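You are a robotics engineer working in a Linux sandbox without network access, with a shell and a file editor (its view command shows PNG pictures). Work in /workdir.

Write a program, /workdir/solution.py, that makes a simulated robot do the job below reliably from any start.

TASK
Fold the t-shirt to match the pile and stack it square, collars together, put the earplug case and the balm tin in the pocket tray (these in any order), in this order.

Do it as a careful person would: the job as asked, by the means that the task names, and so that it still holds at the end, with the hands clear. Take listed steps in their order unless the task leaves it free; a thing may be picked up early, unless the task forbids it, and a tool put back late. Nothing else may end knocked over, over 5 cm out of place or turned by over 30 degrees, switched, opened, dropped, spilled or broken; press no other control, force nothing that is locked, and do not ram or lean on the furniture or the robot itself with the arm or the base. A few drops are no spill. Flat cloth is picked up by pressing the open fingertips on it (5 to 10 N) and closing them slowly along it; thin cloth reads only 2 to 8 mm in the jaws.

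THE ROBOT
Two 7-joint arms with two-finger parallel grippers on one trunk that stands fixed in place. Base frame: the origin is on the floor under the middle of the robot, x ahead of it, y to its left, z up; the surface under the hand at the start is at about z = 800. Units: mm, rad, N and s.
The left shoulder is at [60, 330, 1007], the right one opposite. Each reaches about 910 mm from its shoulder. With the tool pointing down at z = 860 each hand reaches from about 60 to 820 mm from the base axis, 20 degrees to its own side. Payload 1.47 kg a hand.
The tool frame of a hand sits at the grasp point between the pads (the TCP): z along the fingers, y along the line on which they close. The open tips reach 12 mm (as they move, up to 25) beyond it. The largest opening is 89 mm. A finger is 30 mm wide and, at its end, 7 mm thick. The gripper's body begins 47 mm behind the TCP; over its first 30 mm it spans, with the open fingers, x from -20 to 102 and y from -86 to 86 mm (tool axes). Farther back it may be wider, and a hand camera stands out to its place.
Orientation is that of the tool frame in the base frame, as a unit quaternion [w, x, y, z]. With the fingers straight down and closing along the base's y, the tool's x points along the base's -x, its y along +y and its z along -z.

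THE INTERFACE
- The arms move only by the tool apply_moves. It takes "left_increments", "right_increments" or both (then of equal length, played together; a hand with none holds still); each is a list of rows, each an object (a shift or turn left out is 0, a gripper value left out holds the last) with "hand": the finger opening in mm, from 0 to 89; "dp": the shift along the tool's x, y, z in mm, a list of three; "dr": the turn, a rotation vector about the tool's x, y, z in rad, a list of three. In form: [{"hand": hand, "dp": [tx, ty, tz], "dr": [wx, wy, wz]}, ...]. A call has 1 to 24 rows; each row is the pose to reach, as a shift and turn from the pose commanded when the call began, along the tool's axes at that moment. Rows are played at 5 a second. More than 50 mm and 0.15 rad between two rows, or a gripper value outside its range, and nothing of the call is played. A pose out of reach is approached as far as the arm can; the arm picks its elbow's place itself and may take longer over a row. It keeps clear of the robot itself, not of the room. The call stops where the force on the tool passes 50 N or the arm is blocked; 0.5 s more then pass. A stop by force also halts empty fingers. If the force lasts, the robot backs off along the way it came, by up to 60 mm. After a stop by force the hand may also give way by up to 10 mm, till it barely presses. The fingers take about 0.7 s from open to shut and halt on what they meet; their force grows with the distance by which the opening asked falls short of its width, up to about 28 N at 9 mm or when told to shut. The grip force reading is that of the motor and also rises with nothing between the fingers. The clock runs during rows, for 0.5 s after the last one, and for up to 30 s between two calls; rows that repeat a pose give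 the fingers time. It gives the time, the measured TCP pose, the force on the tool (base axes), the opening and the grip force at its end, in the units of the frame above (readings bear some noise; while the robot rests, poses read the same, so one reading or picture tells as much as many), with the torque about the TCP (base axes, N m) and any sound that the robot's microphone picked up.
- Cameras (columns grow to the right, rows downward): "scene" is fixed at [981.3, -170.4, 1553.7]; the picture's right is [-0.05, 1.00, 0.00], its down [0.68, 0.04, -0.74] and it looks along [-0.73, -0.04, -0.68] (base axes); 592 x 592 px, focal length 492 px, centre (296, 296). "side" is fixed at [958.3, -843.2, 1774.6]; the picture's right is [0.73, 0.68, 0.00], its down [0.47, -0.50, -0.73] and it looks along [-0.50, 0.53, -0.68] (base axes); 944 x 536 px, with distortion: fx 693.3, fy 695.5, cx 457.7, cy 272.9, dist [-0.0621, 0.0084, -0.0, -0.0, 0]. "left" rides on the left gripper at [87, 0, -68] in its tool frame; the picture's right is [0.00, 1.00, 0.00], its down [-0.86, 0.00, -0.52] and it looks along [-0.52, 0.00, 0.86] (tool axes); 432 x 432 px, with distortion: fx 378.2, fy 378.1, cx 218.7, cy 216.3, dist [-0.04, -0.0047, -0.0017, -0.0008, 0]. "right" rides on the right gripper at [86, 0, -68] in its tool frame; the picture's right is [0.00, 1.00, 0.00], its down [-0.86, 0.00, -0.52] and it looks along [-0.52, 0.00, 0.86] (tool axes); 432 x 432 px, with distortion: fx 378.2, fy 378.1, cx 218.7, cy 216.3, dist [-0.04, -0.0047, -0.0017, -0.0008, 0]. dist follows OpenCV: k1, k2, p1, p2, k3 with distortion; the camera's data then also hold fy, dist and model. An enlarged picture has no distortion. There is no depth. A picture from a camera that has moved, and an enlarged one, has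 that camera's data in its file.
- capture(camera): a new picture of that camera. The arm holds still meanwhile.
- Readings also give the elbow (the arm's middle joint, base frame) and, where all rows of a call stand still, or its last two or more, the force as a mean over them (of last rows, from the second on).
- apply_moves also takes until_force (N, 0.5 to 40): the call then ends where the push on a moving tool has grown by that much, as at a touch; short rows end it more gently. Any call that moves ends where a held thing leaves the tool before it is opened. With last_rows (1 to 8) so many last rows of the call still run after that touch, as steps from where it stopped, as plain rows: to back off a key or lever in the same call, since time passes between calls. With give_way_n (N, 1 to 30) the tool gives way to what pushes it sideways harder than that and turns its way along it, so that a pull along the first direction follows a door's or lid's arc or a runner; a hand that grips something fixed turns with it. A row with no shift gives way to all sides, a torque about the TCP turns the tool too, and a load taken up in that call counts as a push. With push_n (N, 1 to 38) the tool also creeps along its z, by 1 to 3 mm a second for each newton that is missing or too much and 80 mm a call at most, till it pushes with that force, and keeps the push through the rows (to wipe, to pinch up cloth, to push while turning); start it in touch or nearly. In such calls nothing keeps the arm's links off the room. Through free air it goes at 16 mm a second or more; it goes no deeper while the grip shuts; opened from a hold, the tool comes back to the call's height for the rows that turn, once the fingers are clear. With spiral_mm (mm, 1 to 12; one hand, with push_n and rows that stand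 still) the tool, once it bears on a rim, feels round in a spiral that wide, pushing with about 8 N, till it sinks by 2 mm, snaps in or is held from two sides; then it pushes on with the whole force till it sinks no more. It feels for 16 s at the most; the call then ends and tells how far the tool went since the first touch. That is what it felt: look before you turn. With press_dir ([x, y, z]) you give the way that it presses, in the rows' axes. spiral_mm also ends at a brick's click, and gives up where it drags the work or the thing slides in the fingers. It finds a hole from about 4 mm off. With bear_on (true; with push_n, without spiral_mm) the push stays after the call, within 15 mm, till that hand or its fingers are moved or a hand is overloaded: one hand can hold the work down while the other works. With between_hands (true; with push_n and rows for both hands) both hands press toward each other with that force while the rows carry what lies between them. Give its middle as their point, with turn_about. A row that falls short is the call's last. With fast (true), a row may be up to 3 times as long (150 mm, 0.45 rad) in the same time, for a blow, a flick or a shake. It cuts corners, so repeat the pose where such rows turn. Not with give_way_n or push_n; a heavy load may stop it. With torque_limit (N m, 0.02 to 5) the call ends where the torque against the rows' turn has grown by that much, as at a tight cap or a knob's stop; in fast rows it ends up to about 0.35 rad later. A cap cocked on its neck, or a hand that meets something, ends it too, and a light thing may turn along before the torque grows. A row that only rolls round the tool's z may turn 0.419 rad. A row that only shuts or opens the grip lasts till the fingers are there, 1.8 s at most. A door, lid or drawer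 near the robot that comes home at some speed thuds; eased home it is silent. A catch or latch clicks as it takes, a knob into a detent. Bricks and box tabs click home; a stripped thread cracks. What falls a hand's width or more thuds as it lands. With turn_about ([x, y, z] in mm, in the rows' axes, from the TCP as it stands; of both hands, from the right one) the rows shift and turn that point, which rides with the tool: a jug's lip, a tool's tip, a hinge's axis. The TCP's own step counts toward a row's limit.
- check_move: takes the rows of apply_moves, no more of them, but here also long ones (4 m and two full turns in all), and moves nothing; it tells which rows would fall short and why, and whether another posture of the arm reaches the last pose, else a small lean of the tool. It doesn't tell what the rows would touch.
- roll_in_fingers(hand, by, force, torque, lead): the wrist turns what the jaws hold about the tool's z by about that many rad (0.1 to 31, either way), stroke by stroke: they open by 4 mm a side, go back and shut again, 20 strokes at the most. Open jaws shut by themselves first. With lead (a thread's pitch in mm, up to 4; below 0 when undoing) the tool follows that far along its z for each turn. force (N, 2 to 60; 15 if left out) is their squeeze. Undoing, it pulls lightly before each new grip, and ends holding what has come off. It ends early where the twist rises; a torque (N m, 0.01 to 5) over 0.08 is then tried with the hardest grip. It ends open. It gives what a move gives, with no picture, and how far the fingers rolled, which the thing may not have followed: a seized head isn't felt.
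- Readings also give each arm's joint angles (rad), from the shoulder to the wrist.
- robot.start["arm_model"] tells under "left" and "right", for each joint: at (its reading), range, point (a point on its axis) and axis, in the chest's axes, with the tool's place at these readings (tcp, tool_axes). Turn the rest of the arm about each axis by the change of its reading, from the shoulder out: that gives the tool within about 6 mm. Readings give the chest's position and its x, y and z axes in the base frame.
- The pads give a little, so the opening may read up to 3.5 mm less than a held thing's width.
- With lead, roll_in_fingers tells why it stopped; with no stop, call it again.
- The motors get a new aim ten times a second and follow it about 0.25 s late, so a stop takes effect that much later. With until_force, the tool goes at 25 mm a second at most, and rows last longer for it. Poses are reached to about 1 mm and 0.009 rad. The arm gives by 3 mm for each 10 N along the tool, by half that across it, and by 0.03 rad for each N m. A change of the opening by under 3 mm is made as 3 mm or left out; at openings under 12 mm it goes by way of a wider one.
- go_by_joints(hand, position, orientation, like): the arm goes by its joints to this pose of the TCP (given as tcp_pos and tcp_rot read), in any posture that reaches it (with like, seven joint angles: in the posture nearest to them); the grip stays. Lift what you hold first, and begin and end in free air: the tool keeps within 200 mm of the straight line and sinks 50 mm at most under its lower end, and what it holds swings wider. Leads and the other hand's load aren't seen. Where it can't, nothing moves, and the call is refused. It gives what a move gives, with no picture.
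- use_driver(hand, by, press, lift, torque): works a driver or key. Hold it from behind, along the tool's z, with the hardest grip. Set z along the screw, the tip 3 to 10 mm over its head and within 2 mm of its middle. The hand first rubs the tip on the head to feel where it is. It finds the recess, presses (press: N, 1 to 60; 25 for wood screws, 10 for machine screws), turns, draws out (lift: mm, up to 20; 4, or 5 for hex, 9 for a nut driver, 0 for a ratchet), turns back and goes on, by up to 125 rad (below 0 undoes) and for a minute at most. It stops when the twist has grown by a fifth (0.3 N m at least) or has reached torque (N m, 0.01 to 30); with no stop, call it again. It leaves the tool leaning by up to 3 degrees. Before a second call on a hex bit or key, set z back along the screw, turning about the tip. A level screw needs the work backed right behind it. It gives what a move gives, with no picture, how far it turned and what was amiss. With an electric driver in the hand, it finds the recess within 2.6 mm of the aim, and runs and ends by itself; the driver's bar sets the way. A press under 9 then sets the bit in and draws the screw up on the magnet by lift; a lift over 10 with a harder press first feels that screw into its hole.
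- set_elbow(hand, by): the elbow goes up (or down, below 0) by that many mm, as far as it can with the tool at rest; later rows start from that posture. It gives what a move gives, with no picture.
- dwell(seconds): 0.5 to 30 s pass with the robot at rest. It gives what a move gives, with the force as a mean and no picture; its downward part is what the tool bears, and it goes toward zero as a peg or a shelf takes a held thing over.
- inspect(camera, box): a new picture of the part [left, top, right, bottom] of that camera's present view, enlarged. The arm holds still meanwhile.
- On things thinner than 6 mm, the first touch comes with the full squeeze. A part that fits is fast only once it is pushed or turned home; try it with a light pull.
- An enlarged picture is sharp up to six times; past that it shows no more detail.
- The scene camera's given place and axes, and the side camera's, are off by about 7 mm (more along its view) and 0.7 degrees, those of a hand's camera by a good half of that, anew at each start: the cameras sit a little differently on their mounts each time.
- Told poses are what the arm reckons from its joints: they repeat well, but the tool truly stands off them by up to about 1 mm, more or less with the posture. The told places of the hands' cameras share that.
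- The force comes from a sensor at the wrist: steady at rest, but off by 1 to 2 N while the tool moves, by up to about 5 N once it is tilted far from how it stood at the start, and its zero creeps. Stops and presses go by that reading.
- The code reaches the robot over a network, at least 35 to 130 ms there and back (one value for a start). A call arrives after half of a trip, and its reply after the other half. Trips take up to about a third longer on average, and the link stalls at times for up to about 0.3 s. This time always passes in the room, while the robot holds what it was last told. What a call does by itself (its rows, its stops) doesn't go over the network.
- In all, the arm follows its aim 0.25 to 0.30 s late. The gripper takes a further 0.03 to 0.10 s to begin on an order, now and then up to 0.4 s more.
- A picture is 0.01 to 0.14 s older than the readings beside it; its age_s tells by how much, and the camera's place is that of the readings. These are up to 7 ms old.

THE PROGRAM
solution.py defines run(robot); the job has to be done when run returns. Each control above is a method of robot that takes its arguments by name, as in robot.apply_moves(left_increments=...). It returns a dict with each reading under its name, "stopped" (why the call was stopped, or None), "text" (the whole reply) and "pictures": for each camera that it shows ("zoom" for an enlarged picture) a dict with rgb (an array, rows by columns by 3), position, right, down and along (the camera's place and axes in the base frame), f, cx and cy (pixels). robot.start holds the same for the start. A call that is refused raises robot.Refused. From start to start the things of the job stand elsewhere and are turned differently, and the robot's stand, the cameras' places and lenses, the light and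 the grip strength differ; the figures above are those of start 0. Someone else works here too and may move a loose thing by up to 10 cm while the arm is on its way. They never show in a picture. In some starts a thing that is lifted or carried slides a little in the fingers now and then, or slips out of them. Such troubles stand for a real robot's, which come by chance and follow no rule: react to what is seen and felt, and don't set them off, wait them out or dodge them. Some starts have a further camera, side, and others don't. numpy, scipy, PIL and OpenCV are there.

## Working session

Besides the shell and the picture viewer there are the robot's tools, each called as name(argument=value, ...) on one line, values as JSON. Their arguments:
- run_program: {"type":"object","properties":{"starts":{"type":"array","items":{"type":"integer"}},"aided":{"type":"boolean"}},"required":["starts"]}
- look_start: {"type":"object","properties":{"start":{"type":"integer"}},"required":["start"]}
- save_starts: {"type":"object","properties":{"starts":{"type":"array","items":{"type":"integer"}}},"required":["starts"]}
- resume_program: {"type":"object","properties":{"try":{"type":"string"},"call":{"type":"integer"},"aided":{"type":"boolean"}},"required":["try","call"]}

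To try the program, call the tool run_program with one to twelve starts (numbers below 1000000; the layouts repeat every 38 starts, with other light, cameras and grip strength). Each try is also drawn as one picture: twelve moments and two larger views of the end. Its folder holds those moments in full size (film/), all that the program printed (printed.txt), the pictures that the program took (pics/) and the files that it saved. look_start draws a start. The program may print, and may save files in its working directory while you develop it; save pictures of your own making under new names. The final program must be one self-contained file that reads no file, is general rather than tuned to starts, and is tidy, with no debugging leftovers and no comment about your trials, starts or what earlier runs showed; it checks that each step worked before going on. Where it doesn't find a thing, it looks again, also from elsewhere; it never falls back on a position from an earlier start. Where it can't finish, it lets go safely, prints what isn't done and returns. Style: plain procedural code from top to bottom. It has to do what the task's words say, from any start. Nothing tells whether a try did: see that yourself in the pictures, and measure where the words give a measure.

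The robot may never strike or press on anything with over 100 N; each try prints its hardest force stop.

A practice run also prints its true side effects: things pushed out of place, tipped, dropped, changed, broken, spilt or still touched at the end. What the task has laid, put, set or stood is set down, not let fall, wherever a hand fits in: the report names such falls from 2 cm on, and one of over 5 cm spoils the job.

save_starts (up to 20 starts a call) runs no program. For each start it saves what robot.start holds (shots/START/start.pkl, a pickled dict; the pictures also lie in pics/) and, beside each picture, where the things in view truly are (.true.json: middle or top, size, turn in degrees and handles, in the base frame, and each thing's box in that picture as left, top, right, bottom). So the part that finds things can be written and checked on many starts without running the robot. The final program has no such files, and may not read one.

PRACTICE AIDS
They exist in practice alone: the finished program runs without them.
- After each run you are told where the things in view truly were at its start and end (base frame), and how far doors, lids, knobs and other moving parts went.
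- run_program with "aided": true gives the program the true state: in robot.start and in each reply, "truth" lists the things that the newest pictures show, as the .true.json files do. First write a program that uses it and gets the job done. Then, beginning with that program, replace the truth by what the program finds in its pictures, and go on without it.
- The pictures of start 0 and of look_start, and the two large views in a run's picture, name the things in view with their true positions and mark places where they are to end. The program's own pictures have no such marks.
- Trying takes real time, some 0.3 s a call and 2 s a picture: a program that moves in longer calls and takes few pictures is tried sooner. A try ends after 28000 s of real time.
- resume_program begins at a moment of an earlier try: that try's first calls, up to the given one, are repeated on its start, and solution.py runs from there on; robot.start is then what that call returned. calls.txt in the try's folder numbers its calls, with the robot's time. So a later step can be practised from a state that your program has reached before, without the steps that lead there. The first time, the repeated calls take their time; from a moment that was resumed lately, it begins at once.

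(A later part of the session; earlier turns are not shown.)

View /workdir/my/v.png

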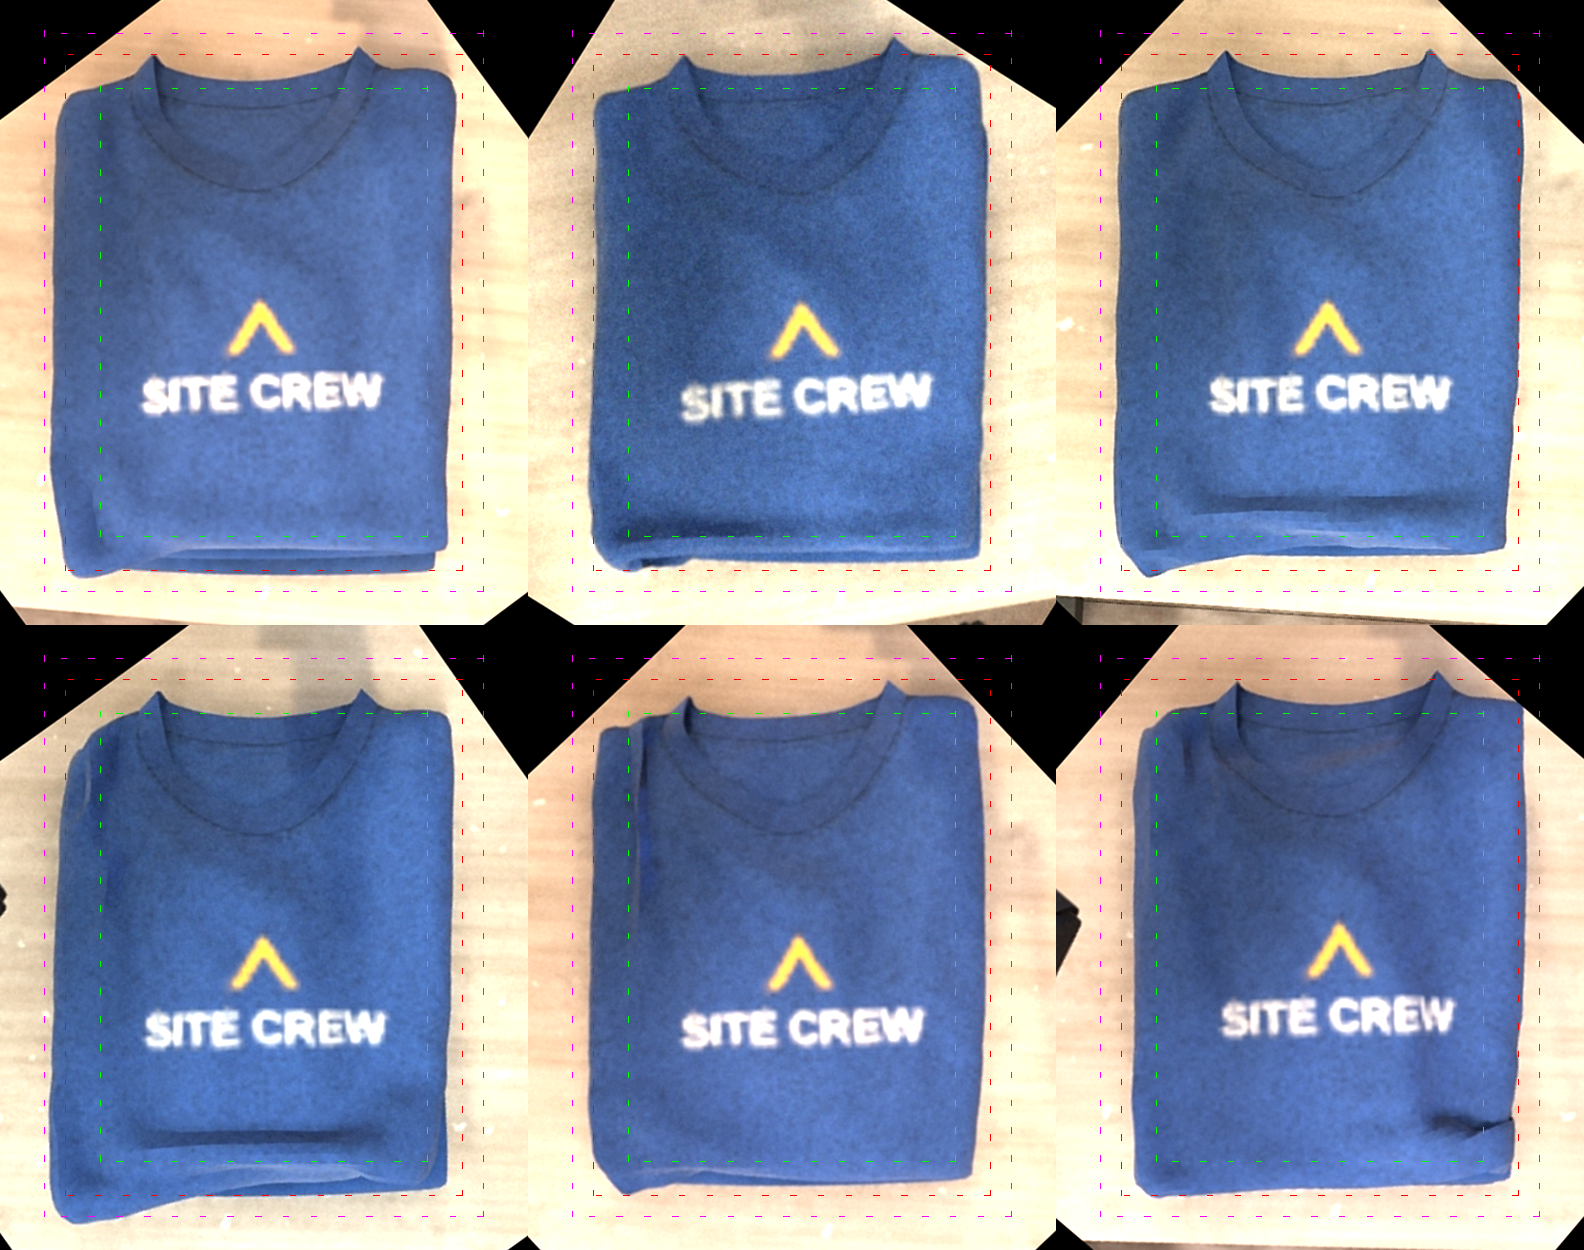

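```bash
cd /workdir; cmp solution.py runs/043_start403/solution.py && cmp solution.py runs/036_start380/solution.py && echo "identical to both batches"; python3 -m py_compile solution.py && echo compiles; grep -nE "open\(|pickle|truth|import os|/workdir" solution.py || echo "no file reads or aids"; cat runs/036_start*/printed.txt runs/043_start*/printed.txt | cut -c1-60 | sort | uniq -c
```

```text
identical to both batches
compiles
no file reads or aids
     23 All done.
      1 Not done: the t-shirt folded and stacked square
      1 The tin is picked up anew: stopped in row 4 (left hand): the
      1 The tin is picked up anew: stopped in row 6 (left hand): the
```

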